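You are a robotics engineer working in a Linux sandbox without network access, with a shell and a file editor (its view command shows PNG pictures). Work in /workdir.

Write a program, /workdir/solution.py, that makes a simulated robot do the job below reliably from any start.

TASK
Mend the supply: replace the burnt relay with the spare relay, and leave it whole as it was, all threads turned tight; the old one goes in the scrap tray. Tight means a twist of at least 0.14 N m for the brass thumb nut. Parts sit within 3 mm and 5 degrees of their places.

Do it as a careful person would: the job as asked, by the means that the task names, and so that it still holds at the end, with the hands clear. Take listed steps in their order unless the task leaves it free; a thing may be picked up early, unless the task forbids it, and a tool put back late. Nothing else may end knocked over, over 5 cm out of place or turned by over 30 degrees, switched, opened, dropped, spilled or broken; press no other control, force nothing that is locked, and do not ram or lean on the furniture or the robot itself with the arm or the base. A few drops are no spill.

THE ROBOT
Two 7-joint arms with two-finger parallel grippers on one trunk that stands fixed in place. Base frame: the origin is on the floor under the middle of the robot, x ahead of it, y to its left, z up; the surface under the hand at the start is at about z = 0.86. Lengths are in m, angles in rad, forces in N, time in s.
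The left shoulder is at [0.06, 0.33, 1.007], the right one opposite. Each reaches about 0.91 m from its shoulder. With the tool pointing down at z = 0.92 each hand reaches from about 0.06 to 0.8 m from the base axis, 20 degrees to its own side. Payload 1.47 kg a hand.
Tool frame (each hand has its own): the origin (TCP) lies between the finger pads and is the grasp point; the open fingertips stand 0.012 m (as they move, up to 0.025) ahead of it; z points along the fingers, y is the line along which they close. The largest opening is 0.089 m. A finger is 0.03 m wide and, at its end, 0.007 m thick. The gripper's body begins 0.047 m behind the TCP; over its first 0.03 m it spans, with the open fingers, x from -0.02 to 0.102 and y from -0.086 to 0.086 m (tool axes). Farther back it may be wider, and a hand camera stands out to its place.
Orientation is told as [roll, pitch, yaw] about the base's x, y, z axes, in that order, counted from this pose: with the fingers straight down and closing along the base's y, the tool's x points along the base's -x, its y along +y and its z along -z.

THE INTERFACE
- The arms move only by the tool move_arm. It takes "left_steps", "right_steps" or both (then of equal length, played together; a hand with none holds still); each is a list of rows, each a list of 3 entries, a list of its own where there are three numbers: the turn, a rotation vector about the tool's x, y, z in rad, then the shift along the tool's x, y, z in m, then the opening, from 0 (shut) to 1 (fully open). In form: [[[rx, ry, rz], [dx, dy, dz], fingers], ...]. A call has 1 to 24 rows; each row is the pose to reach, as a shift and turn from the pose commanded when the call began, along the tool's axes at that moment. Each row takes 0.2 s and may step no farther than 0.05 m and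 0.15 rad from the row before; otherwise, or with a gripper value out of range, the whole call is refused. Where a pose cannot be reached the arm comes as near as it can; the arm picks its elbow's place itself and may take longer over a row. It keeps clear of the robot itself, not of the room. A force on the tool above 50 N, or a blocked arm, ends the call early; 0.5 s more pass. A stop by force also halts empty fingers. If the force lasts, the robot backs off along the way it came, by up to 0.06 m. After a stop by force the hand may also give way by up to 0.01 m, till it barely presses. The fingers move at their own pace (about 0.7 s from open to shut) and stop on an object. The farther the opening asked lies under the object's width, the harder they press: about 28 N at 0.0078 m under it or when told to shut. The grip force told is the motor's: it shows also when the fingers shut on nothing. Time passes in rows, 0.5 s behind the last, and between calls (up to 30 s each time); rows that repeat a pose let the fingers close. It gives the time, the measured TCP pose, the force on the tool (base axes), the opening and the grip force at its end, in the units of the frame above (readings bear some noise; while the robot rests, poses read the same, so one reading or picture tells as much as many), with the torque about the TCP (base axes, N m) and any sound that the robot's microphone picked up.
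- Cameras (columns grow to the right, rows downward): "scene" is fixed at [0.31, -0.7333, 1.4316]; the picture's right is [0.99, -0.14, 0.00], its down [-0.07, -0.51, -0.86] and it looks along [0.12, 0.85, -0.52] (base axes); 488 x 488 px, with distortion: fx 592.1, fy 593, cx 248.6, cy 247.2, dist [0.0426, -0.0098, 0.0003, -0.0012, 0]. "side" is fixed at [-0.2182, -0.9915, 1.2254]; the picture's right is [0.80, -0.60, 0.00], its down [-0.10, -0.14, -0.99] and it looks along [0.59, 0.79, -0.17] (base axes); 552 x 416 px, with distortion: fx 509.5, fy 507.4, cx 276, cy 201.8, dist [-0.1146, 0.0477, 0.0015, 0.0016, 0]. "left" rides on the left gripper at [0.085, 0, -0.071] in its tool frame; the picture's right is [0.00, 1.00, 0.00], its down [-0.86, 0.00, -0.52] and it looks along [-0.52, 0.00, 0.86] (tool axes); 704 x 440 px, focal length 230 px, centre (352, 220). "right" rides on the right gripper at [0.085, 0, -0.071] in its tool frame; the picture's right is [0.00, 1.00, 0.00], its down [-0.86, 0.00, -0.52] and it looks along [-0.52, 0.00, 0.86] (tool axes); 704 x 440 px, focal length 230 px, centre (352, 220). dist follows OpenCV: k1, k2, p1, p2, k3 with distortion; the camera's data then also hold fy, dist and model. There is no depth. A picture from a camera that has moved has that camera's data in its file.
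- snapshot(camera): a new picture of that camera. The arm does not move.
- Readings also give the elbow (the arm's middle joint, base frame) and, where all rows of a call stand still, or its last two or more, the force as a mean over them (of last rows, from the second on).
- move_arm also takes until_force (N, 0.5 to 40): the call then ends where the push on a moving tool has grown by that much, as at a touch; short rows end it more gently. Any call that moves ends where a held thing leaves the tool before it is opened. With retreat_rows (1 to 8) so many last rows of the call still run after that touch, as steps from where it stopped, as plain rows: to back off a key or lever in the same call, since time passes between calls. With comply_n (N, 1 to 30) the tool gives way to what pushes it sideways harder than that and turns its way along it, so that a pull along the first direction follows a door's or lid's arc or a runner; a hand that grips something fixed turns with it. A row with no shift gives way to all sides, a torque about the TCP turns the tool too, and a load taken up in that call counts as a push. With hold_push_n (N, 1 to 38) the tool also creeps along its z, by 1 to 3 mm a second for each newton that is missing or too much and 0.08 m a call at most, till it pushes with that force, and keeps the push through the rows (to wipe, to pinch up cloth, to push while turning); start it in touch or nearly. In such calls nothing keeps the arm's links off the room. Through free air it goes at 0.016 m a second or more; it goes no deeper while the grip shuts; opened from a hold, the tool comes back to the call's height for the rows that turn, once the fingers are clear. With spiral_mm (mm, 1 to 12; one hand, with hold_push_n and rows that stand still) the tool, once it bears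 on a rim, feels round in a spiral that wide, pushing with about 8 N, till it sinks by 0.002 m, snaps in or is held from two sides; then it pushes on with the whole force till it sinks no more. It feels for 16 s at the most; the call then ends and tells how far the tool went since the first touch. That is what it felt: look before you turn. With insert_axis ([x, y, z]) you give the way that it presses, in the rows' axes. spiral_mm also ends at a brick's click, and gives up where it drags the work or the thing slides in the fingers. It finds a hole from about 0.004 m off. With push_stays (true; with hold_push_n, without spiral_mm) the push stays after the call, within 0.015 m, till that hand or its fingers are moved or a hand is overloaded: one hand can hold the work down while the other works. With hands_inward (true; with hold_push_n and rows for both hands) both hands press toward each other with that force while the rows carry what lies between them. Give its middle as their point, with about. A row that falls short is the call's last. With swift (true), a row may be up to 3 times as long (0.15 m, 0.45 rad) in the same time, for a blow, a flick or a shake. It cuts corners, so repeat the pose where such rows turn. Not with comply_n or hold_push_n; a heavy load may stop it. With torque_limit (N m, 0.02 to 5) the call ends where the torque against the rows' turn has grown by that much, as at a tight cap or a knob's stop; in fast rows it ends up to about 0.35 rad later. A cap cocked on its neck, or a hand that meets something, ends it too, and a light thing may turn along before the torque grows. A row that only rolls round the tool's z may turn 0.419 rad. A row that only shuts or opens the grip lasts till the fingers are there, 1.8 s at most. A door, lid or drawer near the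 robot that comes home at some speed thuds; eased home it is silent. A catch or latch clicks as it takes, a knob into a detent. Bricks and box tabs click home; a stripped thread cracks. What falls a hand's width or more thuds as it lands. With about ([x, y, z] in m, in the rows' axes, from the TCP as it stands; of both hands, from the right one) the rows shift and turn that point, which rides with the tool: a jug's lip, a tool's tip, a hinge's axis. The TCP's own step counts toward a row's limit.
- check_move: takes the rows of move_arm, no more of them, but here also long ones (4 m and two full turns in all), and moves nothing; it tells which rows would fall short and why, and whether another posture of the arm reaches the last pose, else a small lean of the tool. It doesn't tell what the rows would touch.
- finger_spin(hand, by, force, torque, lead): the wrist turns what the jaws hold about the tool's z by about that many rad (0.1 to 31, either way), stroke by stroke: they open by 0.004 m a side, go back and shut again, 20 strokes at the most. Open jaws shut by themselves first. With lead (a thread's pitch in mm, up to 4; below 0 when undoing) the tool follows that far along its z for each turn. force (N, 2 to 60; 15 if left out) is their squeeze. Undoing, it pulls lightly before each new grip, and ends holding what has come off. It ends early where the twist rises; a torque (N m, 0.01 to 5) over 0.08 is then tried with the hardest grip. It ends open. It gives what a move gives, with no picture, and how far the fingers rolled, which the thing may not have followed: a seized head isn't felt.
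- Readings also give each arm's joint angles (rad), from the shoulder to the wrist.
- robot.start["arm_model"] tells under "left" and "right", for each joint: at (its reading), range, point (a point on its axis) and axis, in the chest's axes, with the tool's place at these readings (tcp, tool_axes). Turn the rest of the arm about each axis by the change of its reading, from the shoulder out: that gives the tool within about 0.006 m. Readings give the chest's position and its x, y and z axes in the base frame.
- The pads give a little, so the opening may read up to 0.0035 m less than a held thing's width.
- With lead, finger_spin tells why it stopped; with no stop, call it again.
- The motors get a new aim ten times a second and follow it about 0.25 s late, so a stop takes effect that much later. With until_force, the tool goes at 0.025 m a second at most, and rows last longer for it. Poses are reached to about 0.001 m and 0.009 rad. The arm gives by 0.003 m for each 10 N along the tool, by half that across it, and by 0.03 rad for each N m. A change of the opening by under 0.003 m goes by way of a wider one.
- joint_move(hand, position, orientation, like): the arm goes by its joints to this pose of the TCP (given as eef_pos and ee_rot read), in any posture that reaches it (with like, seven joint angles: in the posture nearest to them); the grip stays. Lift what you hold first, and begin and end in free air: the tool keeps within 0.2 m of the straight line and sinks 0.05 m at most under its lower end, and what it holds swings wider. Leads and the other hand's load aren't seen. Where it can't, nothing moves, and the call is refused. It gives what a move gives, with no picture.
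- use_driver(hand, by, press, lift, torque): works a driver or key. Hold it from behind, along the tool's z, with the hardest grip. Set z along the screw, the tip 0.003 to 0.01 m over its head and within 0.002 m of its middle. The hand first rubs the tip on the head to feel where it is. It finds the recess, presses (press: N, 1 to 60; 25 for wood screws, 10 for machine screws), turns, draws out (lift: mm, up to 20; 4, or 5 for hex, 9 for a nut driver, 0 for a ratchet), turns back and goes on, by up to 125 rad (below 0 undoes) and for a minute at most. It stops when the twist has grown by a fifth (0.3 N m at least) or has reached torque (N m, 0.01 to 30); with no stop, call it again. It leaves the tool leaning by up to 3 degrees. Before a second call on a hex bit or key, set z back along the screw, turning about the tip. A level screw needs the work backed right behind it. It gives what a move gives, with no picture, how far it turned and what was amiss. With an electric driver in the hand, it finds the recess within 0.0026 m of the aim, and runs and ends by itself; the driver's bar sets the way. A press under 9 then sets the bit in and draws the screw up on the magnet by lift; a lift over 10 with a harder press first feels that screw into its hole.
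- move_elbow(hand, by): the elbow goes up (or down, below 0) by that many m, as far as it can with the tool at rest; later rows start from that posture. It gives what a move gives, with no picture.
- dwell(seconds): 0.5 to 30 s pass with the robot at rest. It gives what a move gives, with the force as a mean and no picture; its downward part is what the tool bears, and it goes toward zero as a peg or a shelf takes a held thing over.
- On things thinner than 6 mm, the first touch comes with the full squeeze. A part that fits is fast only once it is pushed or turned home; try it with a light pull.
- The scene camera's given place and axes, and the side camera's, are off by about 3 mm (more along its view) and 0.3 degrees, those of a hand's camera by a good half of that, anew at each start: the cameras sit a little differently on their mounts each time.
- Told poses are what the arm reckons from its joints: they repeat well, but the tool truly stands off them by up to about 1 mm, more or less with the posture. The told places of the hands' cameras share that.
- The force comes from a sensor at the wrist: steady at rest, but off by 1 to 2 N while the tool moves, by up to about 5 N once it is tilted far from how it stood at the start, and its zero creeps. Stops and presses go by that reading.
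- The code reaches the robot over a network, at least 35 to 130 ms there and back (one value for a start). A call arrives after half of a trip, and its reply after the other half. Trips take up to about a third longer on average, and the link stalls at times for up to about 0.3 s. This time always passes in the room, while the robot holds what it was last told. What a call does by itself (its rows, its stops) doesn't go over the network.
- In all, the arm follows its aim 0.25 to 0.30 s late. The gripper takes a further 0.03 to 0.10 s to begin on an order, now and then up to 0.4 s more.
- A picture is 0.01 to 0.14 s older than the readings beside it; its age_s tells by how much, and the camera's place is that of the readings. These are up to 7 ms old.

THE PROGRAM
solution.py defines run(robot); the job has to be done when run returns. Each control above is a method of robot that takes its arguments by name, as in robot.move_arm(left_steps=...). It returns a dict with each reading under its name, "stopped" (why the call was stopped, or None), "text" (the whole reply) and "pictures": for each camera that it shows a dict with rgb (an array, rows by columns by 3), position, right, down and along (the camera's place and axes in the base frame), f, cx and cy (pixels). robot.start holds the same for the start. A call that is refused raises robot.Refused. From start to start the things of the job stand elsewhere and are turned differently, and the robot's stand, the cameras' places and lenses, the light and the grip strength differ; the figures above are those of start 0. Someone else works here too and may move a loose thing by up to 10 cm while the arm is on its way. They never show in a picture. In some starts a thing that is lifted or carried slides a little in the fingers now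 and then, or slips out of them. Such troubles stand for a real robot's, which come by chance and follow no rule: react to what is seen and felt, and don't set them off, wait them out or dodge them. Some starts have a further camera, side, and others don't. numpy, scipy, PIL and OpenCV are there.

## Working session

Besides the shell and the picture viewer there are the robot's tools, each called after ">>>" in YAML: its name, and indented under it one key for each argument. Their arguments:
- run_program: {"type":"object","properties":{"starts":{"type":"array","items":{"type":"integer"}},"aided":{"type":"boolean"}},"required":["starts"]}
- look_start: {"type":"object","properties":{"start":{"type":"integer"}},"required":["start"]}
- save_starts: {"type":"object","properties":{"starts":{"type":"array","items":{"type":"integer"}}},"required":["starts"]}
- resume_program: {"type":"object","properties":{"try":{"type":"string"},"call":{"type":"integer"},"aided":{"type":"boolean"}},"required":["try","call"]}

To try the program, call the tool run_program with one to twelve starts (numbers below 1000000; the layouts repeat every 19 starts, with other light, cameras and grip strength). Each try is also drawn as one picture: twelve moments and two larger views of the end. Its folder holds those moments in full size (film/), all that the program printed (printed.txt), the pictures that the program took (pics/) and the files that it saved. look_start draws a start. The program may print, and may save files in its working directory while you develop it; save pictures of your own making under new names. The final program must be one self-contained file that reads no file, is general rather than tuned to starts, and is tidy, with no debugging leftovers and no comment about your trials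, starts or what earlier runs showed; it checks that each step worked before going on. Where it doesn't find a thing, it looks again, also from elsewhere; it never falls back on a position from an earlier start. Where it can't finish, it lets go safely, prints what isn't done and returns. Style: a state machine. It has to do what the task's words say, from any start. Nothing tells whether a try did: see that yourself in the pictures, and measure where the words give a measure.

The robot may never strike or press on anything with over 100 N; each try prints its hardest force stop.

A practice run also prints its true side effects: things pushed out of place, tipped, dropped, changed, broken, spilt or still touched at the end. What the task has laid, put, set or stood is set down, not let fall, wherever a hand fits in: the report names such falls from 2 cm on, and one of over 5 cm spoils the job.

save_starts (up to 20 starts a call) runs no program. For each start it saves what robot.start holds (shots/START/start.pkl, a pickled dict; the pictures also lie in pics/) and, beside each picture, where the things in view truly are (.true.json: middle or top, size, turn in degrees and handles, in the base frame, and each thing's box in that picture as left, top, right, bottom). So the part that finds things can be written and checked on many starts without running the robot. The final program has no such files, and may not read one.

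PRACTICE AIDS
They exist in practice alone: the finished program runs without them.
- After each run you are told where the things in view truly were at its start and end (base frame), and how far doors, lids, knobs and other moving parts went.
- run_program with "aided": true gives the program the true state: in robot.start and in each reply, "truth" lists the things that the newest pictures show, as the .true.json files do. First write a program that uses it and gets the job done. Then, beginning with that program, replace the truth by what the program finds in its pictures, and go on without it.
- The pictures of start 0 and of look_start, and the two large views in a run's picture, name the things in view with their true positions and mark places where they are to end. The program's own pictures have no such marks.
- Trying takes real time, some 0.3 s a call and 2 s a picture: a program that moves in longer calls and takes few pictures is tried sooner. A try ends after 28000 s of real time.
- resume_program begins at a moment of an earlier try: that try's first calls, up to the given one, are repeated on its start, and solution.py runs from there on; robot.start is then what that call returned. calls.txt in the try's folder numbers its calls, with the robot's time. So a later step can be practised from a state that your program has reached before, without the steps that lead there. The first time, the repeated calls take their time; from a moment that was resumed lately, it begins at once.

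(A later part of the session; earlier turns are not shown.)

```bash
cd /workdir && cat src/c_shape.py src/d_find.py
```

```text
# ---------------------------------------------------------------- edge models

# How the colour changes from a part's edge outward.
BRIGHTER = np.array([0.58, 0.58, 0.58])
BLUER = np.array([-0.65, -0.15, 0.80])
WARMER = np.array([0.85, 0.10, -0.50])
LESS_BLUE = np.array([0.45, 0.00, -0.90])
GREENER = np.array([-0.40, 0.80, 0.40])
UP = np.array([0.0, 0.0, 1.0])

# A point on an edge: its tangent, the normals of the two faces that meet there, the way
# out of the part, the change of colour that way, and its weight where both faces show.
Edge = namedtuple("Edge", "point tangent face_a face_b outward tone crease")
# A pose, the share of its edges that the picture bears out, how many edge points are in
# sight, and how far the place may be off in its least certain level direction.
Fit = namedtuple("Fit", "pose support seen doubt")


def contrast(change, tones):
    """How well changes of colour agree with the ones that are looked for."""
    return (change * tones).sum(-1)


def rectangle(size, x=0.0, y=0.0):
    return np.array([(1, -1), (1, 1), (-1, 1), (-1, -1)]) * size[:2] / 2 + (x, y)


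def circle(radius, count):
    angles = np.arange(count) * 2 * math.pi / count
    return radius * np.stack([np.cos(angles), np.sin(angles)], -1)


def spread(start, end, spacing):
    count = max(1, round(float(np.linalg.norm(end - start)) / spacing))
    return [start + (end - start) * (k + 1) / (count + 1) for k in range(count)]


def ring(outline, z, spacing, tone, crease=0.0, facing=UP):
    """The edges round a level face: counter-clockwise for a solid, clockwise for a hole."""
    outline = np.column_stack([outline, np.full(len(outline), z)])
    edges = []
    for start, end in zip(outline, np.roll(outline, -1, 0)):
        tangent = (end - start) / np.linalg.norm(end - start)
        side = np.cross(tangent, UP)
        edges += [Edge(point, tangent, facing, side, side, tone, crease)
                  for point in spread(start, end, spacing)]
    return edges


def prism(outline, low, high, spacing, tone):
    edges = ring(outline, high, spacing, tone) + ring(outline, low, spacing, tone, facing=-UP)
    sides = [edge.outward for edge in ring(outline, low, 1.0, tone)]
    for k, corner in enumerate(outline):
        edges += [Edge(point, UP, sides[k - 1], sides[k], sides[k - 1] + sides[k], tone, 0.0)
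                  for point in spread(np.append(corner, low), np.append(corner, high), spacing)]
    return edges


class Shape:
    """A part's edges, its middle, the corners on which it may rest, and a block that hides edges."""

    def __init__(self, edges, height, corners=None, block=None, round_=False):
        self.edges = Edge(*map(np.array, zip(*edges)))
        self.centre = np.array([0.0, 0.0, height])
        self.corners = np.vstack([self.edges.point, np.zeros(3)]) if corners is None else corners
        self.block, self.round = block, round_
        self.radius = float(np.linalg.norm(self.edges.point - self.centre, axis=1).max())

    def bottom(self, where):
        return float(carry(where, self.corners)[:, 2].min())

    def lie(self, quarters, spin):
        """How it rests on the origin when spun about its axis and then tipped toward -x."""
        turned = pose(turn=(0, -quarters * math.pi / 2, 0)) @ level(0, 0, 0, spin)
        return shifted(turned, *-carry(turned, self.centre)[:2], -self.bottom(turned))

    def moved(self, where, shift, turn):
        """The pose shifted, and turned about the part's middle, by the base's axes."""
        if self.round:
            turn = turn - (turn @ where[:3, 2]) * where[:3, 2]
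        middle = carry(where, self.centre)
        return pose(middle + shift, turn) @ shifted(where, *-middle)

    def outline(self, view, where):
        """The edges in sight: points, pixels, outward normals, tones and weights."""
        edges = self.edges
        sight = carry(inverse(where), view.camera[:3, 3]) - edges.point
        front_a, front_b = ((face * sight).sum(1) > 0 for face in (edges.face_a, edges.face_b))
        weight = np.where(front_a & front_b, edges.crease, 1.0 * (front_a | front_b))
        if self.block is not None:
            ends = (self.block[:, None] - edges.point) / np.where(sight == 0, 1e-9, sight)
            enter, leave = ends.min(0).max(1), ends.max(0).min(1)
            weight[(enter < leave) & (enter > 0)] = 0
        pixels, ahead, outside = (view.project(carry(where, edges.point + 1e-4 * step))
                                  for step in (0, edges.tangent, edges.outward))
        normals = (ahead - pixels)[:, ::-1] * (1, -1)
        normals *= np.sign((normals * (outside - pixels)).sum(1))[:, None]
        normals /= np.linalg.norm(normals, axis=1)[:, None] + 1e-12
        keep = (weight > 0) & view.sees(pixels) & view.sees(pixels + 1.5 * normals)
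        return edges.point[keep], pixels[keep], normals[keep], edges.tone[keep], weight[keep]

    def match(self, view, where, reach):
        """For each edge point the picture's own edge, within reach (pixels) across it."""
        points, pixels, normals, tones, weight = self.outline(view, where)
        steps = np.arange(-reach - 1.0, reach + 1.01, 0.5)
        across = pixels[:, None] + steps[:, None] * normals[:, None]
        along = (normals[:, ::-1] * (1, -1))[:, None]
        colours = sum(sample(view.rgb, across + k * along) for k in (-0.8, 0, 0.8)) / 3
        slope = contrast(colours[:, 2:] - colours[:, :-2], tones[:, None])
        slope /= colours.mean((1, 2))[:, None] + 0.25
        before, middle, after = slope[:, :-2], slope[:, 1:-1], slope[:, 2:]
        peaks = np.where((middle >= before) & (middle > after), middle, 0.0)
        best = np.argmax(peaks * np.exp(-0.5 * (steps[2:-2] / reach) ** 2), 1)
        before, middle, after, strength = (values[np.arange(len(best)), best]
                                           for values in (before, middle, after, peaks))
        fine = (after - before) / np.maximum(2 * middle - before - after, 1e-6) / 4
        offset = steps[2:-2][best] + np.clip(fine, -0.5, 0.5)
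        trust = np.clip((strength - 0.015) / 0.03, 0, 1)
        return points, pixels + offset[:, None] * normals, normals, weight, trust, offset

    def judge(self, views, where):
        borne, seen, firmness = 0.0, 1e-9, np.zeros((2, 2))
        for view in views:
            points, _, normals, weight, trust, offset = self.match(view, where, 2.5)
            good = weight * trust * np.clip(2 - np.abs(offset) / 0.8, 0, 1)
            points = carry(where, points)
            gain = np.stack([((view.project(points + step) - view.project(points)) * normals).sum(1)
                             for step in 1e-3 * np.eye(3)[:2]], -1) / 1e-3
            borne, seen = borne + good.sum(), seen + weight.sum()
            firmness += gain.T @ (gain * good[:, None])
        return Fit(where, borne / seen, seen, 1 / math.sqrt(max(np.linalg.eigvalsh(firmness)[0], 1.0)))

    def misfit(self, view, matches, where, camera=None):
        """The weighted distances (pixels) of the model's edges from their matches."""
        points, found, normals, weight, trust, _ = matches
        error = ((view.project(carry(where, points), camera) - found) * normals).sum(1)
        return np.sqrt(weight * trust * 0.5 * np.log1p(error * error / 0.5)) * np.sign(error)

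    def fit(self, views, where, play):
        """Refine a pose.  play is how far it may be off, along and about the base's axes."""
        change = np.zeros(6)

        def changed(amount):
            return self.moved(where, *(amount * play).reshape(2, 3))

        def residuals(amount):
            trial = changed(amount)
            return np.concatenate([self.misfit(*pair, trial) for pair in zip(views, matches)] + [amount])

        for reach in (3.0, 2.0, 1.5):
            matches = [self.match(view, changed(change), reach) for view in views]
            change = least_squares(residuals, change, method="lm", max_nfev=60).x
        return self.judge(views, changed(change))

    def search(self, views, where, radius, swing):
        """The best pose on a grid of level shifts (up to radius) and turns (up to swing)."""
        step = 1.3 * min(view.pixel_size(where[:3, 3]) for view in views)
        line = np.arange(-round(radius / step), round(radius / step) + 1) * step
        shifts = np.array([(x, y, 0) for x in line for y in line if math.hypot(x, y) <= radius + step])
        turns = math.ceil(swing / min(0.12, 1.3 * step / self.radius))
        if self.round and tilt_of(where) < 0.1:
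            swing = turns = 0
        best = (-np.inf, where)
        for turn in np.linspace(-swing, swing, 2 * turns + 1):
            turned, score, seen = self.moved(where, 0, turn * UP), 0.0, 5.0
            for view in views:
                points, _, normals, tones, weight = self.outline(view, turned)
                pixels = view.project(carry(turned, points) + shifts[:, None])
                score += np.tanh(contrast(view.slope(pixels, normals), tones) / 0.08) @ weight
                seen += weight.sum()
            k = int(np.argmax(score))
            if score[k] / seen > best[0]:
                best = (score[k] / seen, shifted(turned, *shifts[k]))
        return best[1]


SLOTS = [rectangle(np.array([0.003, 0.028]), side * x, y)
         for side in (-1, 1) for x in (0.02, 0.03, 0.04, 0.05) for y in (-0.036, 0.036)]
COVER_SHAPE = Shape(
    [edge for slot in SLOTS for edge in ring(slot[::-1], COVER[2], 0.0056, -BRIGHTER, 0.3)],
    COVER[2], corners(*block(COVER)), block(np.add(HANDLE, 0.002), z=COVER[2]))
CASE_SHAPE = Shape(
    ring(rectangle(np.array(CASE)), CASE[2], 0.005, WARMER, 0.2)
    + ring(rectangle(np.array(CASE) - 2 * WALL)[::-1], CASE[2], 0.007, LESS_BLUE, 0.7), CASE[2])
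SPARE_SHAPE = Shape(prism(rectangle(np.array(RELAY) - 0.0004), PINS, RELAY[2], 0.003, BLUER), 0.024)
BURNT_SHAPE = Shape(prism(rectangle(np.array(RELAY) - 0.0004), PINS, RELAY[2], 0.003, BRIGHTER), 0.024)
NUT_SHAPE = Shape(
    prism(circle(NUT_RADIUS - 0.0002, 28), 0.0, NUT_HEIGHT, 0.003, BLUER)
    + ring(circle(0.0028, 12)[::-1], NUT_HEIGHT, 0.003, -BRIGHTER, 1.0), 0.0075, round_=True)
TRAY_SHAPE = Shape(ring(rectangle(np.array(TRAY)), TRAY[2], 0.006, GREENER), TRAY[2])

# How far a pose may be off, along and about the base's axes.
ON_A_LEVEL = (0.01, 0.01, 1e-6, 1e-6, 1e-6, 0.2)
NEARLY_LEVEL = (0.01, 0.01, 0.003, 0.01, 0.01, 0.2)
ANY_WAY = (0.01, 0.01, 0.01, 0.1, 0.1, 0.2)


def calibrate(shape, views, where):
    """Where a hand's camera truly sits, from pictures of one part at several turns."""
    play = np.array([0.003] * 3 + [0.006] * 3 + [0.01, 0.01, 0.003, 0.003, 0.05])
    found = [shape.fit([view], shape.search([view], where, 0.015, 0.06), ANY_WAY) for view in views]
    matches = [(view, shape.match(view, fit.pose, 1.5))
               for view, fit in zip(views, found) if fit.support > 0.65 and fit.seen > 50]
    if len(matches) < 3:
        return None

    def residuals(amount):
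        change = amount * play
        mount, part = pose(change[:3], change[3:6]), where @ pose((*change[6:8], 0), change[8:])
        return np.concatenate([shape.misfit(view, match, part, view.told @ mount)
                               for view, match in matches] + [amount])

    result = least_squares(residuals, np.zeros(len(play)), method="lm")
    if np.sqrt(np.mean(result.fun ** 2)) > 0.4 or np.abs(result.x[:6]).max() > 3:
        return None
    return pose(*(result.x * play)[:6].reshape(2, 3))


# -------------------------------------------------------------- finding parts

AREA = ((0.15, -0.75), (0.95, 0.60))    # the part of the room that is searched


def hue(rgb):
    """Red less green and green less blue, each against the brightness."""
    total = rgb.sum(-1) / 3 + 0.08
    return (rgb[..., 0] - rgb[..., 1]) / total, (rgb[..., 1] - rgb[..., 2]) / total


def is_orange(rgb):
    red, yellow = hue(rgb)
    return (red > 0.22) & (yellow > 0.22) & (red < 2.2 * yellow) & (rgb[..., 0] > 0.25)


def is_brass(rgb):
    red, yellow = hue(rgb)
    return (yellow > 0.25) & (red < 0.9 * yellow) & (red > -0.15)


def is_red(rgb):
    red, yellow = hue(rgb)
    return (red > 0.6) & (yellow < 0.3 * red)


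def is_green(rgb):
    red, yellow = hue(rgb)
    return (red < -0.15) & (yellow > 0.05)


def is_case(rgb):
    red, yellow = hue(rgb)
    return (red < -0.12) & (red + yellow < -0.25) | is_green(rgb)


def is_charred(rgb):
    return (rgb[..., 0] < 0.42) & (rgb[..., 1] < 0.38) & ~is_red(rgb) & ~is_case(rgb)


def patches(view, colour, z, least, most, closing=1):
    """The middles and long directions of the patches of a colour, by their area in m^2."""
    grid = Grid(*AREA, 0.002)
    rgb, valid = view.from_above(grid, z)
    mask = cv2.morphologyEx((colour(rgb) & valid).astype(np.uint8), cv2.MORPH_CLOSE,
                            np.ones((closing, closing), np.uint8))
    found = []
    for outline in cv2.findContours(mask, cv2.RETR_EXTERNAL, cv2.CHAIN_APPROX_NONE)[0]:
        area = (cv2.contourArea(outline) + len(outline) / 2) * grid.step ** 2
        if least < area < most:
            box = cv2.boxPoints(cv2.minAreaRect(outline))[:, ::-1] * grid.step + grid.low
            side = max(box[1] - box[0], box[2] - box[1], key=np.linalg.norm)
            found.append((area, *box.mean(0), math.atan2(side[1], side[0])))
    return [patch[1:] for patch in sorted(found, reverse=True)[:8]]


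def slot_patterns(view, z):
    """The places where the picture looks most like the cover's slots."""
    grid = Grid(*AREA, 0.002)
    rgb, valid = view.from_above(grid, z + COVER[2])
    grey = rgb.mean(2)
    closed = cv2.morphologyEx(grey, cv2.MORPH_CLOSE, np.ones((5, 5), np.uint8))
    lines = (np.minimum((closed - grey) / (closed + 0.15), 0.2) * valid).astype(np.float32)
    patch = Grid((-0.11, -0.11), (0.111, 0.111), grid.step).points
    peaks = []
    for yaw in np.arange(0, math.pi, 0.05):
        x = np.abs(patch @ (math.cos(yaw), math.sin(yaw)))
        y = np.abs(patch @ (-math.sin(yaw), math.cos(yaw)))
        field = (x < 0.072) & (y > 0.018) & (y < 0.054)
        slots = (np.clip(1.25 - np.abs(wrap(x, 0.01)) / 0.002, 0, 1)
                 * (np.abs(x - 0.035) < 0.02) * (np.abs(y - 0.036) < 0.014))
        pattern = (slots - slots[field].mean()) * field
        score = cv2.filter2D(lines, -1, pattern.astype(np.float32))
        cell = np.unravel_index(np.argmax(score), score.shape)
        peaks.append((score[cell], *grid.points[cell], yaw))
    return [peak[1:] for peak in sorted(peaks, reverse=True)[:4]]


class Kind:
    """How a kind of part is found: by rough hints, and then by its edges."""

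    def __init__(self, shape, hints, slack, swing, support):
        self.shape, self.hints, self.slack, self.swing = shape, hints, slack, swing
        self.support = support

    def near(self, view, where, radius, swing, play=ON_A_LEVEL):
        """The part close to where it is thought to be, or None."""
        fit = self.shape.fit([view], self.shape.search([view], where, radius, swing), play)
        enough = fit.seen > 0.15 * len(self.shape.edges.point)
        return fit if enough and fit.support > self.support else None

    def anywhere(self, view, z):
        """All that looks like the part standing at this height."""
        fits = (self.near(view, level(x, y, z, yaw), self.slack, self.swing)
                for x, y, yaw in self.hints(view, z))
        return [fit for fit in fits if fit]

    def agreed(self, views, z):
        """The places at which at least two of the pictures show the part, best first."""
        found = [(fit, k) for k, view in enumerate(views) for fit in self.anywhere(view, z)]
        found.sort(key=lambda entry: entry[0].doubt / entry[0].support ** 3)
        places = []
        for fit, _ in found:
            witnesses = {k for other, k in found if apart(other.pose, fit.pose) < 0.018}
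            if len(witnesses) > 1 and all(apart(fit.pose, place) > 0.02 for place in places):
                places.append(fit.pose)
        return places


THE_COVER = Kind(COVER_SHAPE, slot_patterns, 0.006, 0.04, 0.6)
THE_CASE = Kind(CASE_SHAPE, lambda view, z: patches(view, is_case, z + 0.055, 0.008, 0.05, 7),
                0.03, 0.3, 0.6)
THE_TRAY = Kind(TRAY_SHAPE, lambda view, z: patches(view, is_red, z + 0.025, 0.005, 0.03, 3),
                0.02, 0.25, 0.5)
THE_SPARE = Kind(SPARE_SHAPE, lambda view, z: patches(view, is_orange, z + 0.024, 2e-4, 3e-3, 3),
                 0.012, math.pi / 2, 0.6)
THE_BURNT = Kind(BURNT_SHAPE, lambda view, z: patches(view, is_charred, z + 0.024, 2e-4, 3e-3, 3),
                 0.012, math.pi / 2, 0.6)
A_NUT = Kind(NUT_SHAPE, lambda view, z: patches(view, is_brass, z + 0.007, 5e-5, 1.2e-3, 3),
             0.01, 0.0, 0.5)

# How a part may have shifted between the pads.
IN_THE_FINGERS = {
    THE_COVER: ANY_WAY,
    THE_SPARE: (0.002, 0.002, 0.003, 0.03, 0.03, 0.005),
    THE_BURNT: (0.002, 0.002, 0.003, 0.03, 0.03, 0.005),
    A_NUT: (0.002, 0.002, 0.0007, 0.005, 0.005, 1e-6),
}


class BenchMap:
    """Where the bench is bare, from all the pictures that it has been given."""

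    def __init__(self):
        self.grid = Grid(*AREA, 0.004)
        self.votes = np.zeros(self.grid.shape)

    def add(self, view, supply, leftmost):
        """Count the smooth stretch of bench colour that lies round the supply."""
        rgb, valid = view.from_above(self.grid, BENCH)
        rgb = cv2.GaussianBlur(rgb, (0, 0), 0.7)
        red, yellow = hue(rgb)
        brightness = np.log(rgb.mean(2) + 0.05)
        slope = sum(np.hypot(*np.gradient(layer)) for layer in (brightness, yellow))
        plain = (valid & (np.abs(red) < 0.13) & (np.abs(yellow) < 0.2) & (slope < 0.05)
                 & (rgb.mean(2) > 0.35) & (self.grid.points[..., 1] < leftmost))
        labels, _ = ndimage.label(ndimage.binary_opening(plain, iterations=2))
        beside = gap_to(supply, CASE, self.grid.points)
        counts = np.bincount(labels[(beside > 0.02) & (beside < 0.1)], minlength=labels.max() + 1)
        bench = (counts > 150) & (np.bincount(labels.ravel()) > 600)
        bench[0] = False
        self.votes += bench[labels]

    def strike(self, place):
        """Give up a place that turned out not to be bare."""
        self.votes[gap_to(place, (0.03, 0.03), self.grid.points) == 0] = -np.inf

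    def room(self):
        """For each cell, how far it is to the nearest one that is not known to be bare."""
        cells = ndimage.distance_transform_edt(np.pad(self.votes >= 2, 1))[1:-1, 1:-1]
        return cells * self.grid.step


def gap_to(where, size, points):
    """The level distance of points from a part's footprint."""
    yaw = yaw_of(where)
    axes = np.array([(math.cos(yaw), -math.sin(yaw)), (math.sin(yaw), math.cos(yaw))])
    local = (np.asarray(points)[..., :2] - where[:2, 3]) @ axes
    return np.linalg.norm(np.maximum(np.abs(local) - np.array(size[:2]) / 2, 0), axis=-1)
```

```bash
cd /workdir && cat src/e_arm.py src/f_parts.py
```

```text
# ----------------------------------------------------------------------- arms

HOVER = 0.985           # the height of the TCP at which an empty hand clears all on the bench
FULL_STRETCH = 0.643    # from shoulder to wrist
EASY_STRETCH = 0.630
FULL_TWIST = 2.9        # of the wrist, counted from where the camera is on the far side
UPPER_ARM, FOREARM, WRIST_DROP, WRIST_OFFSET = 0.2977, 0.3512, 0.247, 0.076


class Setback(Exception):
    """A step did not work out."""


class Arm:
    """One arm with its gripper and its camera."""

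    def __init__(self, robot, name, readings):
        self.robot, self.name, self.readings = robot, name, readings
        self.shoulder = SHOULDER[name]
        self.opening = FULL_OPENING     # as ordered
        self.mount = None               # the camera's true place against its told one
        self.load = None                # the part in the fingers
        self.grasp = None               # the tool's pose in that part's frame
        self.parked = False

    @property
    def tool(self):
        turn = Rotation.from_euler("xyz", self.readings[f"{self.name}_ee_rot"]).as_rotvec()
        return pose(self.readings[f"{self.name}_eef_pos"], turn) @ DOWN

    @property
    def width(self):
        return self.readings[f"{self.name}_gripper_width"]

    @property
    def push(self):
        """The upward force on the tool."""
        return self.readings[f"{self.name}_ft_force"][2]

    @property
    def twisting(self):
        """The twist on the tool, counter-clockwise as seen from above."""
        return self.readings[f"{self.name}_moment"][2]

    @property
    def held(self):
        """The pose of the part in the fingers."""
        return self.tool @ inverse(self.grasp)

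    @property
    def cruise(self):
        """The height at which the hand clears all on the bench with what it holds."""
        return HOVER + (0.015 if self.load and self.load.size[2] > 0.03 else 0.0)

    def call(self, control, **arguments):
        try:
            reply = getattr(self.robot, control)(**arguments)
        except self.robot.Refused as refusal:
            raise Setback(f"{control} was refused: {refusal}") from refusal
        self.readings.update(reply)
        if self.load and self.width < self.load.width(self.grasp) - 0.005:
            part = self.unload(Status.LOST)
            self.rest()
            self.set_fingers(0.035)
            raise Setback(f"the {part.name} slipped out of the fingers")
        return reply

    def take(self, part, where):
        self.load, self.grasp, part.status = part, inverse(where) @ self.tool, Status.HELD

    def unload(self, status):
        """Note that the held part leaves the hand where it is now, and return it."""
        part = self.load
        part.pose, part.status = self.held, status
        self.load = self.grasp = None
        return part

    # What the arm can reach.

    def azimuth(self, tool):
        return math.atan2(tool[1, 3] - self.shoulder[1], tool[0, 3] - self.shoulder[0])

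    def twist(self, tool):
        return wrap(yaw_of(tool) - self.azimuth(tool) - math.pi)

    def with_twist(self, position, twist):
        """The pose of the tool that points down at this place, with the wrist so turned."""
        return level(*position, twist + self.azimuth(pose(position)) + math.pi) @ DOWN

    def wrist(self, tool):
        along = tool[:3, 2]
        flange = tool[:3, 3] - WRIST_DROP * along - self.shoulder
        outward = flange - (flange @ along) * along
        return flange - WRIST_OFFSET * outward / np.linalg.norm(outward)

    def stretch(self, tool):
        return float(np.linalg.norm(self.wrist(tool)))

    def strain(self, tool):
        """How unwelcome it is to work at this pose; infinite where it cannot be done."""
        stretch = max(self.stretch(tool), self.stretch(at_height(tool, HOVER)))
        crowding = tool[1, 3] * -np.sign(self.shoulder[1])      # on the other arm's side
        if not 0.25 < stretch < FULL_STRETCH or abs(self.twist(tool)) > FULL_TWIST or crowding > 0.21:
            return math.inf
        return max(0.0, stretch - EASY_STRETCH) * 200

    def within_reach(self, tool):
        """The pose, drawn in toward the shoulder as far as it has to be."""
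        while self.stretch(tool) > FULL_STRETCH:
            tool = shifted(tool, *-0.002 * heading(self.azimuth(tool)))
        return tool

    def posture(self, tool):
        """Joint angles with the elbow upright, which keeps it off the wall and the other arm."""
        wrist = self.wrist(tool)
        span = min(np.linalg.norm(wrist), 0.648)
        bend = math.acos((UPPER_ARM ** 2 + FOREARM ** 2 - span ** 2) / (2 * UPPER_ARM * FOREARM))
        lift = math.acos((UPPER_ARM ** 2 + span ** 2 - FOREARM ** 2) / (2 * UPPER_ARM * span))
        second = math.atan2(math.hypot(*wrist[:2]), wrist[2]) - lift - 0.177
        fourth = math.pi + 0.4 - bend
        azimuth = self.azimuth(tool)
        sixth = math.pi - second - fourth + math.asin(tool[:2, 2] @ heading(azimuth))
        last = self.twist(tool) * (1 if self.name == "left" else -1)
        return [-azimuth, second, 0.0, fourth, 0.0, sixth, last]

    # Moving.

    def play(self, steps, **options):
        """Run poses, each told in the frame of the tool as it stands."""
        rows = [[turn_of(step).tolist(), step[:3, 3].tolist(), self.opening / FULL_OPENING]
                for step in steps]
        self.parked = False
        return self.call("move_arm", **{f"{self.name}_steps": rows}, **options)

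    def move(self, target, step=0.03, **options):
        """Go straight to a nearby pose."""
        change = inverse(self.tool) @ target
        shift, turn = change[:3, 3], turn_of(change)
        count = max(1, math.ceil(np.linalg.norm(shift) / step), math.ceil(np.linalg.norm(turn) / 0.12))
        count = min(count, 24)
        return self.play([pose(shift * k / count, turn * k / count)
                          for k in range(1, count + 1)], **options)

    def rise(self, height, step=0.03, **options):
        """Go up or down by so much, and leave the aim otherwise as it is."""
        return self.move(shifted(self.tool, z=height), step, **options)

    def feel_down(self, depth, force=3.0):
        """Sink gently by this depth at the most; true if something was touched."""
        return self.rise(-depth, 0.0015, until_force=force)["stopped"] is not None

    def ease_to(self, target, tolerance=0.0004):
        """Come down onto a pose in short steps, each of which mends what is left of the error."""
        for height in (0.004, 0.002, 0.0, 0.0, 0.0):
            self.move(shifted(target, z=height), 0.015)
            turned = abs(wrap(yaw_of(self.tool) - yaw_of(target)))
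            if height == 0 and apart(self.tool, target) < tolerance and turned < 10 * tolerance:
                break

    def ease_off(self, slack):
        """Rise until the tool bears no more than this force, which it had in free air."""
        for _ in range(6):
            if self.push - slack < 2.0:
                break
            self.rise(0.0003 * (self.push - slack), comply_n=2.0)

    def withdraw(self):
        if self.tool[2, 3] < self.cruise - 0.004:
            self.move(self.within_reach(at_height(self.tool, self.cruise)))

    def hover(self, target):
        """Go to the place over a pose, or as near to it as the arm reaches."""
        self.travel(self.within_reach(at_height(target, self.cruise)))

    def travel(self, target):
        """Go to a pose at or above the cruising height, by legs short enough to be straight."""
        self.withdraw()
        start = self.tool
        twists = (np.clip(self.twist(start), -3.0, 3.0), np.clip(self.twist(target), -3.0, 3.0))
        distance = np.linalg.norm(target[:3, 3] - start[:3, 3])
        if distance < 0.04 and abs(twists[1] - twists[0]) < 0.3:
            self.move(target)
        else:
            legs = max(1, math.ceil(distance / 0.15))
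            for share in np.arange(1, legs + 1) / legs:
                position = start[:3, 3] + share * (target[:3, 3] - start[:3, 3])
                via = self.with_twist(position, twists[0] + share * (twists[1] - twists[0]))
                self._swing(target if share == 1 else self.within_reach(via))
        if np.linalg.norm(self.tool[:3, 3] - target[:3, 3]) > 0.01:
            raise Setback(f"the {self.name} hand did not get where it was sent")

    def _swing(self, target):
        self.parked = False
        angles = Rotation.from_matrix((target @ DOWN)[:3, :3]).as_euler("xyz")
        self.call("joint_move", hand=self.name, position=target[:3, 3].tolist(),
                  orientation=angles.tolist(), like=self.posture(target))

    def park(self):
        """Hold the hand high on its own side, looking at the bench."""
        if not self.parked:
            side = np.sign(self.shoulder[1])
            self.travel(self.with_twist((0.40, 0.34 * side, 1.27), 2.4 * side))
            self.parked = True

    def roll(self, angle, lead=0.0, **options):
        """Turn about the tool's axis, clockwise as seen from above, and advance along it."""
        count = max(1, math.ceil(abs(angle) / 0.41))
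        return self.play([pose((0, 0, lead * k / count), (0, 0, angle * k / count))
                          for k in range(1, count + 1)], **options)

    def set_fingers(self, opening):
        self.opening = min(opening, FULL_OPENING)
        self.play([np.eye(4)])

    def rest(self):
        self.call("dwell", seconds=0.5)

    # Looking.

    def view(self, picture):
        return View(picture, self.mount, self.width, self.tool)

    def look(self):
        if not self.parked:
            self.rest()
        return self.view(self.call("snapshot", camera=self.name)["pictures"][self.name])


# ---------------------------------------------------------------------- parts

class Status(Enum):
    FITTED = auto()     # at its place in the supply
    HELD = auto()
    LOOSE = auto()      # lying at a known place
    LOST = auto()       # fallen or moved, and not yet found again
    SCRAPPED = auto()


def open_box(size, wall, floor):
    length, width, height = size
    return ([block((length, width, floor))]
            + [block((wall, width, height), x=side * (length - wall) / 2) for side in (-1, 1)]
            + [block((length, wall, height), y=side * (width - wall) / 2) for side in (-1, 1)])


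# What the hand has to keep clear of in and on the case.
CASE_BLOCKS = (
    open_box(CASE, WALL, 0.007)
    + [block((0.022, 0.018, CASE[2]), side * 0.088) for side in (-1, 1)]            # lugs
    + [block((0.005, 0.005, STUD_TOP), side * STUD_X) for side in (-1, 1)]
    + [block((0.04, 0.014, 0.04), side * 0.05, -side * 0.067) for side in (-1, 1)]  # terminals
    + [block((0.062, 0.060, 0.050), -0.047, 0.018),                                 # transformer
       block((0.042, 0.020, 0.042), -0.044, -0.037),                                # capacitors
       block((0.025, 0.032, SOCKET[2] + PINS), SOCKET[0])])

PAD_WIDTH = 0.030
FINGER_ROOM = 0.014     # how much wider than a part the fingers open


def hand_points(opening):
    """Points all over the low parts of the gripper and its camera, in the tool's frame."""
    tip = fingertip_lead(opening)
    finger = [(x, opening / 2 + share * (0.007 + max(0.0, 0.25 * back - 0.002)), tip - back)
              for x in np.linspace(-0.5, 0.5, 5) * PAD_WIDTH for share in (0, 1)
              for back in np.arange(0, 0.07, 0.006)]
    body = [(x, y, -0.047) for x in (-0.02, 0.0, 0.02) for y in np.arange(0, 0.076, 0.0125)]
    body += [(x, y, -0.047) for x in np.arange(0.042, 0.103, 0.015) for y in (0.0, 0.015, 0.03)]
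    wrist = [(0.045 * x, 0.045 * abs(y), z) for x, y in circle(1, 8) for z in (-0.1, -0.15, -0.2)]
    half = np.array(finger + body + wrist)
    return np.vstack([half, half * (1, -1, 1)])


def grasps_from_above(height, count, leans=(0.0,)):
    """Tool poses all round an upright part, pitched about the middle of the pads."""
    pads = pose((0, 0, 0.012))
    return [level(0, 0, height, 2 * math.pi * k / count) @ DOWN
            @ pads @ pose(turn=(0, lean, 0)) @ inverse(pads)
            for lean in leans for k in range(count)]


LEANS = (0.0, -0.2, 0.2, -0.35, 0.35, -0.5, 0.5)


class Part:
    """A thing to be handled.  seat is its place in the supply's frame, where it has one."""

    def __init__(self, name, kind, blocks, status, seat=None):
        self.name, self.kind, self.blocks, self.status, self.seat = name, kind, blocks, status, seat
        self.size = np.ptp(np.vstack(blocks), axis=0)
        self.pose = None
        self.just_found = False

    @property
    def centre(self):
        return carry(self.pose, self.kind.shape.centre)

    @property
    def quarters(self):
        """By how many quarter turns it is tipped over."""
        return round(2 * math.acos(np.clip(self.pose[2, 2], -1, 1)) / math.pi)

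    @property
    def bottom(self):
        return self.kind.shape.bottom(self.pose)

    def width(self, grasp):
        """Between the pads; the last block is the one that is gripped."""
        return np.ptp(self.blocks[-1], axis=0)[np.argmax(np.abs(grasp[:2, 1]))]

    def pinch(self, closing, lean):
        """A grasp on the part as it lies, with the lower corner of the pads just off the ground."""
        along = closing * closing[2] - UP
        along /= np.linalg.norm(along)
        tool = pose(turn=Rotation.from_matrix(
            np.column_stack([np.cross(closing, along), closing, along])).as_rotvec())
        tool = tool @ pose(turn=(0, lean, 0))
        across = tool[:3, 0] * (1 if tool[2, 0] >= 0 else -1)
        corner = self.centre - np.append(across[:2], 0) * PAD_WIDTH * max(0.0, 0.5 - abs(lean) / 1.6)
        corner[2] = max(corner[2] - 0.012, self.bottom + 0.002 + 0.02 * abs(closing[2]))
        tool[:3, 3] = corner + across * PAD_WIDTH / 2 - tool[:3, 2] * fingertip_lead(0.022)
        return inverse(self.pose) @ tool

    def grasps(self):
        """The tool's poses in the part's frame by which it may be taken as it lies."""
        if self.quarters == 0:
            return self.UPRIGHT_GRASPS
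        closings = [self.pose[:3, :2] @ way for way in circle(1, self.SIDES)]
        return [self.pinch(closing, lean)
                for closing in closings if abs(closing[2]) < 0.6 for lean in LEANS]


class Cover(Part):
    SIDES = 4
    UPRIGHT_GRASPS = grasps_from_above(0.030, 2, LEANS[:5])

    def __init__(self):
        super().__init__("cover", THE_COVER, [block(COVER), block(HANDLE, z=COVER[2])],
                         Status.FITTED, level(0, 0, CASE[2]))


class Relay(Part):
    SIDES = 4
    UPRIGHT_GRASPS = grasps_from_above(0.047, 4, LEANS)

    def __init__(self, name, kind, status):
        super().__init__(name, kind, [block(RELAY)], status, level(*SOCKET))


class Nut(Part):
    SIDES = 8
    UPRIGHT_GRASPS = grasps_from_above(0.0275, 16) + grasps_from_above(0.029, 8, LEANS[3:5])

    def __init__(self, side):
        super().__init__("nut", A_NUT, [block((2 * NUT_RADIUS, 2 * NUT_RADIUS, NUT_HEIGHT))],
                         Status.FITTED, level(side * STUD_X, 0, CASE[2] + COVER[2]))
        self.rise = 0.0         # how far up its stud it is
        self.tight = True
```

```bash
cd /workdir && cat src/g_bench.py
```

```text
# -------------------------------------------------------------- the workbench

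TIPPING_LEAN = 1.05     # of the hand that takes a part in order to turn it up


class Workbench:
    """What is where, and the looking and handling that all steps of the job share."""

    def __init__(self, robot):
        readings = dict(robot.start)
        self.arms = [Arm(robot, name, readings) for name in HANDS]
        self.active = self.arms[0]
        self.map = BenchMap()
        self.supply = None
        self.cover = Cover()
        self.nuts = [Nut(1), Nut(-1)]
        self.burnt = Relay("burnt relay", THE_BURNT, Status.FITTED)
        self.spare = Relay("spare relay", THE_SPARE, Status.LOOSE)
        self.tray = Part("scrap tray", THE_TRAY, open_box(TRAY, 0.005, TRAY_FLOOR), Status.LOOSE)
        self.parts = [self.cover, *self.nuts, self.burnt, self.spare, self.tray]
        self.cover_place = None         # kept free for the cover

    @property
    def closed(self):
        return self.cover.status is Status.FITTED

    def place_supply(self, where):
        """Note where the supply stands, and with it all that is fitted to it."""
        if self.supply is not None and abs(wrap(yaw_of(where) - yaw_of(self.supply))) > math.pi / 2:
            where = where @ level(0, 0, 0, math.pi)
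        self.supply = where
        for part in self.parts:
            if part.status is Status.FITTED:
                part.pose = self.seat_of(part)

    def seat_of(self, part):
        return levelled(self.supply @ part.seat, BENCH + part.seat[2, 3])

    def holder(self, part):
        return next((arm for arm in self.arms if arm.load is part), None)

    def others(self, part):
        """The other parts that lie about."""
        return [other for other in self.parts if other is not part and other.pose is not None
                and other.status in (Status.LOOSE, Status.FITTED)]

    # Choosing a hand.

    def engage(self, arm):
        """Give the room over the bench to this arm, and make sure of its camera."""
        self.clear_for(arm)
        if arm.mount is None and self.supply is not None:
            self.calibrate(arm)
        return arm

    def clear_for(self, arm):
        for other in self.arms:
            if other is not arm:
                other.park()
        self.active = arm

    def nearest_arm(self, place):
        """The arm that best holds its hand over a point."""
        def shortfall(arm):
            tool = arm.with_twist((*place[:2], HOVER), 0.0)
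            return min(arm.strain(tool), 50 + 100 * arm.stretch(tool)) + self.arms.index(arm)
        return min(self.arms, key=shortfall)

    def calibrate(self, arm):
        shape, base = (COVER_SHAPE, self.cover.seat) if self.closed else (CASE_SHAPE, np.eye(4))
        views = self.looks_round(arm, self.supply[:2, 3], (-2.3, -0.8, 0.8, 2.3), (1.05, 1.01) * 2)
        for view in views:
            self.add_to_map(view)
        arm.mount = calibrate(shape, views, self.supply @ base)
        if arm.mount is None:
            self.find_supply(views)
            raise Setback(f"the supply was not where the {arm.name} camera looked for it")

    # Looking.

    def scene(self):
        return View(self.arms[0].call("snapshot", camera="scene")["pictures"]["scene"])

    def looks_round(self, arm, place, twists, heights):
        """Pictures of a place from several sides."""
        arm.set_fingers(0.035)
        views = []
        for twist, height in zip(sorted(twists, reverse=bool(arm.twist(arm.tool) > 0)), heights):
            arm.travel(arm.within_reach(arm.with_twist((*place[:2], height), twist)))
            views.append(arm.look())
        return views

    def add_to_map(self, view):
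        tray = self.tray.pose[1, 3] if self.tray.pose is not None else -1.0
        self.map.add(view, self.supply, max(tray + 0.06, self.supply[1, 3] + 0.14))

    def lookouts(self, last):
        """Pictures from one place after another, beginning over the last known one."""
        posts = [] if last is None else [(last[:2, 3], twist) for twist in (2.4, 1.2, -1.2)]
        posts += [((0.50, y), twist) for y in (-0.3, -0.05, 0.2) for twist in (2.6, -1.2)]
        for (x, y), twist in posts:
            arm = self.active if self.active.load else self.nearest_arm((x, y))
            self.clear_for(arm)
            post = arm.with_twist((min(x, 0.66), np.clip(y, -0.5, 0.3), 1.1), twist)
            arm.travel(arm.within_reach(post))
            yield arm.look()

    def search(self, name, kind, z, last, views):
        """Find a thing that stands upright in these pictures, or else in new ones."""
        views, more = list(views), self.lookouts(last)
        while True:
            places = kind.agreed(views[-5:], z)
            if places:
                return places[0] if last is None else min(places, key=lambda p: apart(p, last))
            views.append(next(more, None))
            if views[-1] is None:
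                raise Setback(f"the {name} is nowhere to be seen")

    def find_supply(self, views):
        kind, z = (THE_COVER, BENCH + CASE[2]) if self.closed else (THE_CASE, BENCH)
        self.place_supply(levelled(self.search("supply", kind, z, self.supply, views), BENCH))

    def find_standing(self, part, views):
        part.pose = self.search(part.name, part.kind, BENCH, part.pose, views)

    def locate(self, part):
        """Find a part wherever it has come to lie, and which way up."""
        tried = [other.centre for other in self.others(part) if other.kind is part.kind]
        views = [self.scene()]
        for view in self.lookouts(part.pose):
            views.append(view)
            for spot in sorted(part.kind.spots(views[-4:]), key=lambda p: math.dist(p, part.centre))[:3]:
                if all(math.dist(spot, other) > 0.02 for other in tried):
                    tried.append(spot)
                    arm = self.engage(self.nearest_arm(spot))
                    closer = self.looks_round(arm, spot, (-1.3, 1.3, 2.8), [HOVER + 0.02] * 3)
                    fit = part.kind.lying_at(closer, spot)
                    if fit:
                        return fit.pose
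        raise Setback(f"the {part.name} is nowhere to be seen")

    def past_load(self, arm, view):
        """The picture without what the held part hides."""
        if not arm.load:
            return view
        low, high = block(arm.load.size + 0.004, z=-0.002)
        return view.without(carry(arm.held, corners(low, high)))

    def look_at_supply(self, arm):
        """Measure the supply's place from where the hand is, and return the picture."""
        view = arm.look()
        kind, base = (THE_COVER, self.cover.seat) if self.closed else (THE_CASE, np.eye(4))
        fit = kind.near(self.past_load(arm, view), self.supply @ base, 0.014, 0.08, NEARLY_LEVEL)
        if not fit or fit.doubt > 0.0006:
            self.find_supply([self.scene(), view])
            raise Setback("the supply has moved")
        self.place_supply(fit.pose @ inverse(base))
        return view

    def look_at(self, part, arm):
        """Measure a part's place from where the hand is.  It is lost if it is not there."""
        if part.status is Status.FITTED:
            self.look_at_supply(arm)
            return
        view = self.past_load(arm, arm.look())
        fit = part.kind.near(view, part.pose, 0.015, 0.3)
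        if fit:
            part.pose = fit.pose
        elif part is self.tray:
            self.find_standing(part, [self.scene(), view])
            raise Setback("the tray has moved")
        elif not part.just_found:
            part.status = Status.LOST
            raise Setback(f"the {part.name} is not where it was")

    def look_at_load(self, arm, view):
        """Measure how the held part sits in the fingers."""
        kind = arm.load.kind
        fit = kind.near(view, arm.held, 0.004, 0.0, IN_THE_FINGERS[kind])
        if fit:
            arm.take(arm.load, fit.pose)

    # Planning.

    def clearance(self, part, tool, width):
        """How near the open hand comes to anything else; a gap under it counts sixfold."""
        points = carry(tool, hand_points(width + FINGER_ROOM))
        things = [(other.pose, other.blocks) for other in self.others(part)]
        things.append((levelled(self.supply, BENCH), CASE_BLOCKS))
        least = 6 * (points[:, 2].min() - BENCH)
        for where, blocks in things:
            local = carry(inverse(where), points)[:, None]
            low, high = np.moveaxis(np.array(blocks), 1, 0)
            outside = np.maximum(low - local, local - high) * (1, 1, 6)
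            gaps = np.linalg.norm(np.maximum(outside, 0), axis=2) + np.minimum(outside.max(2), 0)
            least = min(least, gaps.min())
        return least

    def awkwardness(self, part, arm, tool, grasp):
        """The cost of having the hand at this pose.  The camera is best on the robot's side."""
        cost = arm.strain(tool) + 0.3 * tool[0, 0] + 5 * tilt_of(tool)
        if cost < math.inf:
            gap = self.clearance(part, tool, part.width(grasp))
            cost += 400 * max(0.0, 0.012 - gap) + 5000 * max(0.0, 0.002 - gap)
        return cost

    def onward(self, part, arm, grasp, goals):
        """The best of the goals for a part that is held so, and the cost of going there."""
        here = arm.twist(part.pose @ grasp if arm.load is not part else arm.tool)

        def cost(goal):
            tool = goal @ grasp
            if tilt_of(tool) > (0.6 if part is self.burnt else 0.1):
                return math.inf
            return arm.strain(tool) + 0.3 * tool[0, 0] + 0.15 * abs(arm.twist(tool) - here)
        best = min(goals, key=cost)
        return best, cost(best)

    def choose_grasp(self, part, goals):
        def cost(choice):
            arm, grasp = choice
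            narrow = part.width(grasp) < part.width(DOWN)
            return (self.awkwardness(part, arm, part.pose @ grasp, grasp) + 0.5 * narrow
                    + min(self.onward(part, arm, grasp, goals)[1], 5.0) + self.arms.index(arm))
        best = min(((arm, grasp) for grasp in part.grasps() for arm in self.arms), key=cost)
        if cost(best) == math.inf:
            raise Setback(f"the {part.name} is out of reach")
        return best

    def tipping(self, part, arm, lying):
        """The grasp by which a part that lies so is given a quarter turn, and where it ends."""
        outward = level(0, 0, 0, arm.azimuth(pose(carry(lying, part.kind.shape.centre))))
        trial = copy.copy(part)
        trial.pose = lying
        closing = max((lying[:3, :2] @ way for way in circle(1, part.SIDES)),
                      key=lambda way: -way @ outward[:3, 1])
        grasp = trial.pinch(closing, TIPPING_LEAN)
        middle = pose(trial.centre)
        turned = middle @ pose(turn=-closing * math.pi / 2) @ inverse(middle) @ lying
        return grasp, shifted(turned, z=BENCH - part.kind.shape.bottom(turned))

    def free_place(self, part, arm, grasp, next_arm):
        """The handiest bare place for a part that one arm holds so and that the next will take.

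        A part that is tipped over is laid with its top toward the arm that will turn it up.
        """
        room, cells = self.map.room(), self.map.grid.points[::4, ::4].reshape(-1, 2)
        big = part is self.cover
        margin, gap = (0.012, 0.02) if big else (0.025, 0.045)
        keep_off = [(other.pose, other.size, 0.045) for other in self.others(part)
                    if other.status is Status.LOOSE]
        keep_off.append((self.supply, (CASE[0], CASE[1] + 0.03), gap))
        if not big and self.closed and self.spare.status is not Status.FITTED:
            keep_off.append((self.cover_place, COVER, 0.05))
        footprint = Grid(-part.size[:2] / 2, part.size[:2] / 2 + 1e-6, part.size[0] / 10).points
        footprint = np.column_stack([footprint.reshape(-1, 2), np.zeros(footprint[..., 0].size)])
        spins = 8 if part.quarters == 0 else part.SIDES
        lies = [part.kind.shape.lie(part.quarters, 2 * math.pi * k / spins) for k in range(spins)]
        twist = arm.twist(part.pose @ grasp)

        def remoteness(cell):
            return 4 * math.dist(cell, part.centre[:2]) + 20 * max(0.0, cell[0] - self.supply[0, 3])

        best = (math.inf, None)
        for cell in sorted(cells[self.map.grid.read(room, cells) > margin], key=remoteness):
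            if remoteness(cell) - 0.3 > best[0]:
                break
            for lie in lies:
                place = level(*cell, BENCH, next_arm.azimuth(level(*cell, 0))) @ lie
                tool, points = place @ grasp, carry(place, footprint)
                leeway = min([self.map.grid.read(room, points).min() - margin]
                             + [gap_to(where, size, points).min() - gap for where, size, gap in keep_off])
                cost = remoteness(cell) + 30 * max(0.0, 0.025 - leeway) + 0.15 * abs(arm.twist(tool) - twist)
                cost += next_arm.strain(next_arm.with_twist(tool[:3, 3], 0.0))
                if leeway < -0.01 or cost - 0.3 > best[0]:
                    continue
                cost += self.awkwardness(part, arm, tool, grasp) + 1000 * max(0.0, -leeway)
                if part.quarters:
                    pinch, turned = self.tipping(part, next_arm, place)
                    cost += sum(self.awkwardness(part, next_arm, end @ pinch, pinch) for end in (place,))
                    cost += 30 * abs(math.dist(cell, next_arm.shoulder[:2]) - 0.56)
                if cost < best[0]:
                    best = (cost, place)
        if best[1] is None:
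            raise Setback(f"there is no free place for the {part.name}")
        return best[1]

    # Taking and putting.

    def descend(self, arm, target):
        if apart(arm.tool, target) > 0.004:
            arm.move(at_height(target, arm.tool[2, 3]))
        if arm.move(target, 0.005, until_force=6.0)["stopped"]:
            raise Setback("something is in the hand's way")

    def over_case(self, arm, tool):
        """Hover with the hand turned as it is at this pose, where the camera sees all the case."""
        arm.travel(arm.within_reach(level(*self.supply[:2, 3], HOVER + 0.025, yaw_of(tool)) @ DOWN))

    def grip(self, part, goals):
        """Close the fingers on a part, with the hand that is best for going on to a goal."""
        arm, grasp = self.choose_grasp(part, goals)
        self.engage(arm).set_fingers(part.width(grasp) + FINGER_ROOM)
        before = part.pose
        if part is self.burnt and part.status is Status.FITTED:
            self.over_case(arm, part.pose @ grasp)
        else:
            arm.hover(part.pose @ grasp)
        self.look_at(part, arm)
        if part.status is Status.LOOSE and (part.pose @ grasp)[2, 3] < HOVER - 0.07:
            self.descend(arm, shifted(part.pose @ grasp, z=0.05))
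            self.look_at(part, arm)
        if self.awkwardness(part, arm, part.pose @ grasp, grasp) == math.inf:
            raise Setback(f"the {part.name} has moved by {apart(part.pose, before):.3f} m")
        self.close_on(arm, part, grasp)
        return arm

    def close_on(self, arm, part, grasp):
        target, part.just_found = part.pose @ grasp, False
        try:
            self.descend(arm, shifted(target, z=0.005))
            arm.ease_to(target, 0.0007)
            arm.set_fingers(0.0)
            if not -0.004 < arm.width - part.width(grasp) < 0.002:
                arm.set_fingers(part.width(grasp) + FINGER_ROOM)
                raise Setback(f"the fingers did not close on the {part.name}")
        except Setback:
            if part.status is Status.LOOSE:
                part.status = Status.LOST
            raise
        arm.take(part, part.pose)

    def fetch(self, part, goals):
        """Get a part into a hand, and return that with a goal that it reaches.

        If it reaches none, the part is put aside to be taken anew, and there is no hand.
        """
        arm = self.holder(part) or self.grip(part, goals)
        goal, cost = self.onward(part, arm, arm.grasp, goals)
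        if cost < math.inf:
            return arm, goal
        self.put_aside(arm, self.nearest_arm(goals[0][:2, 3]))
        return None, None

    def put_aside(self, arm, next_arm):
        part = arm.load
        part.pose = arm.held
        self.set_down(arm, self.free_place(part, arm, arm.grasp, next_arm))
        self.look_at(part, arm)

    def set_down(self, arm, place):
        """Lower the held part until it stands on something, and only then let go."""
        part = arm.load
        arm.hover(place @ arm.grasp)
        if part is self.cover:
            self.look_at_load(arm, arm.look())
        self.land(arm, place)

    def land(self, arm, place):
        part, tool = arm.load, place @ arm.grasp
        ground = part.kind.shape.bottom(place)
        fingers = carry(tool, hand_points(arm.width))[:, 2].min()
        tool = shifted(tool, z=max(0.0, ground - fingers))
        if apart(arm.tool, tool) > 0.004:
            arm.move(at_height(tool, arm.tool[2, 3]))
        touched = arm.move(shifted(tool, z=0.008), 0.005, until_force=5.0)["stopped"]
        if not (touched or arm.feel_down(0.014)) or arm.tool[2, 3] - tool[2, 3] > 0.015:
            self.map.strike(place)
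            raise Setback(f"the {part.name} found no footing")
        self.let_go(arm, Status.LOOSE)
        part.pose = shifted(place, *(part.pose - place)[:2, 3])

    def let_go(self, arm, status):
        opening = arm.width + FINGER_ROOM
        arm.unload(status)
        arm.set_fingers(opening)
        arm.withdraw()
```

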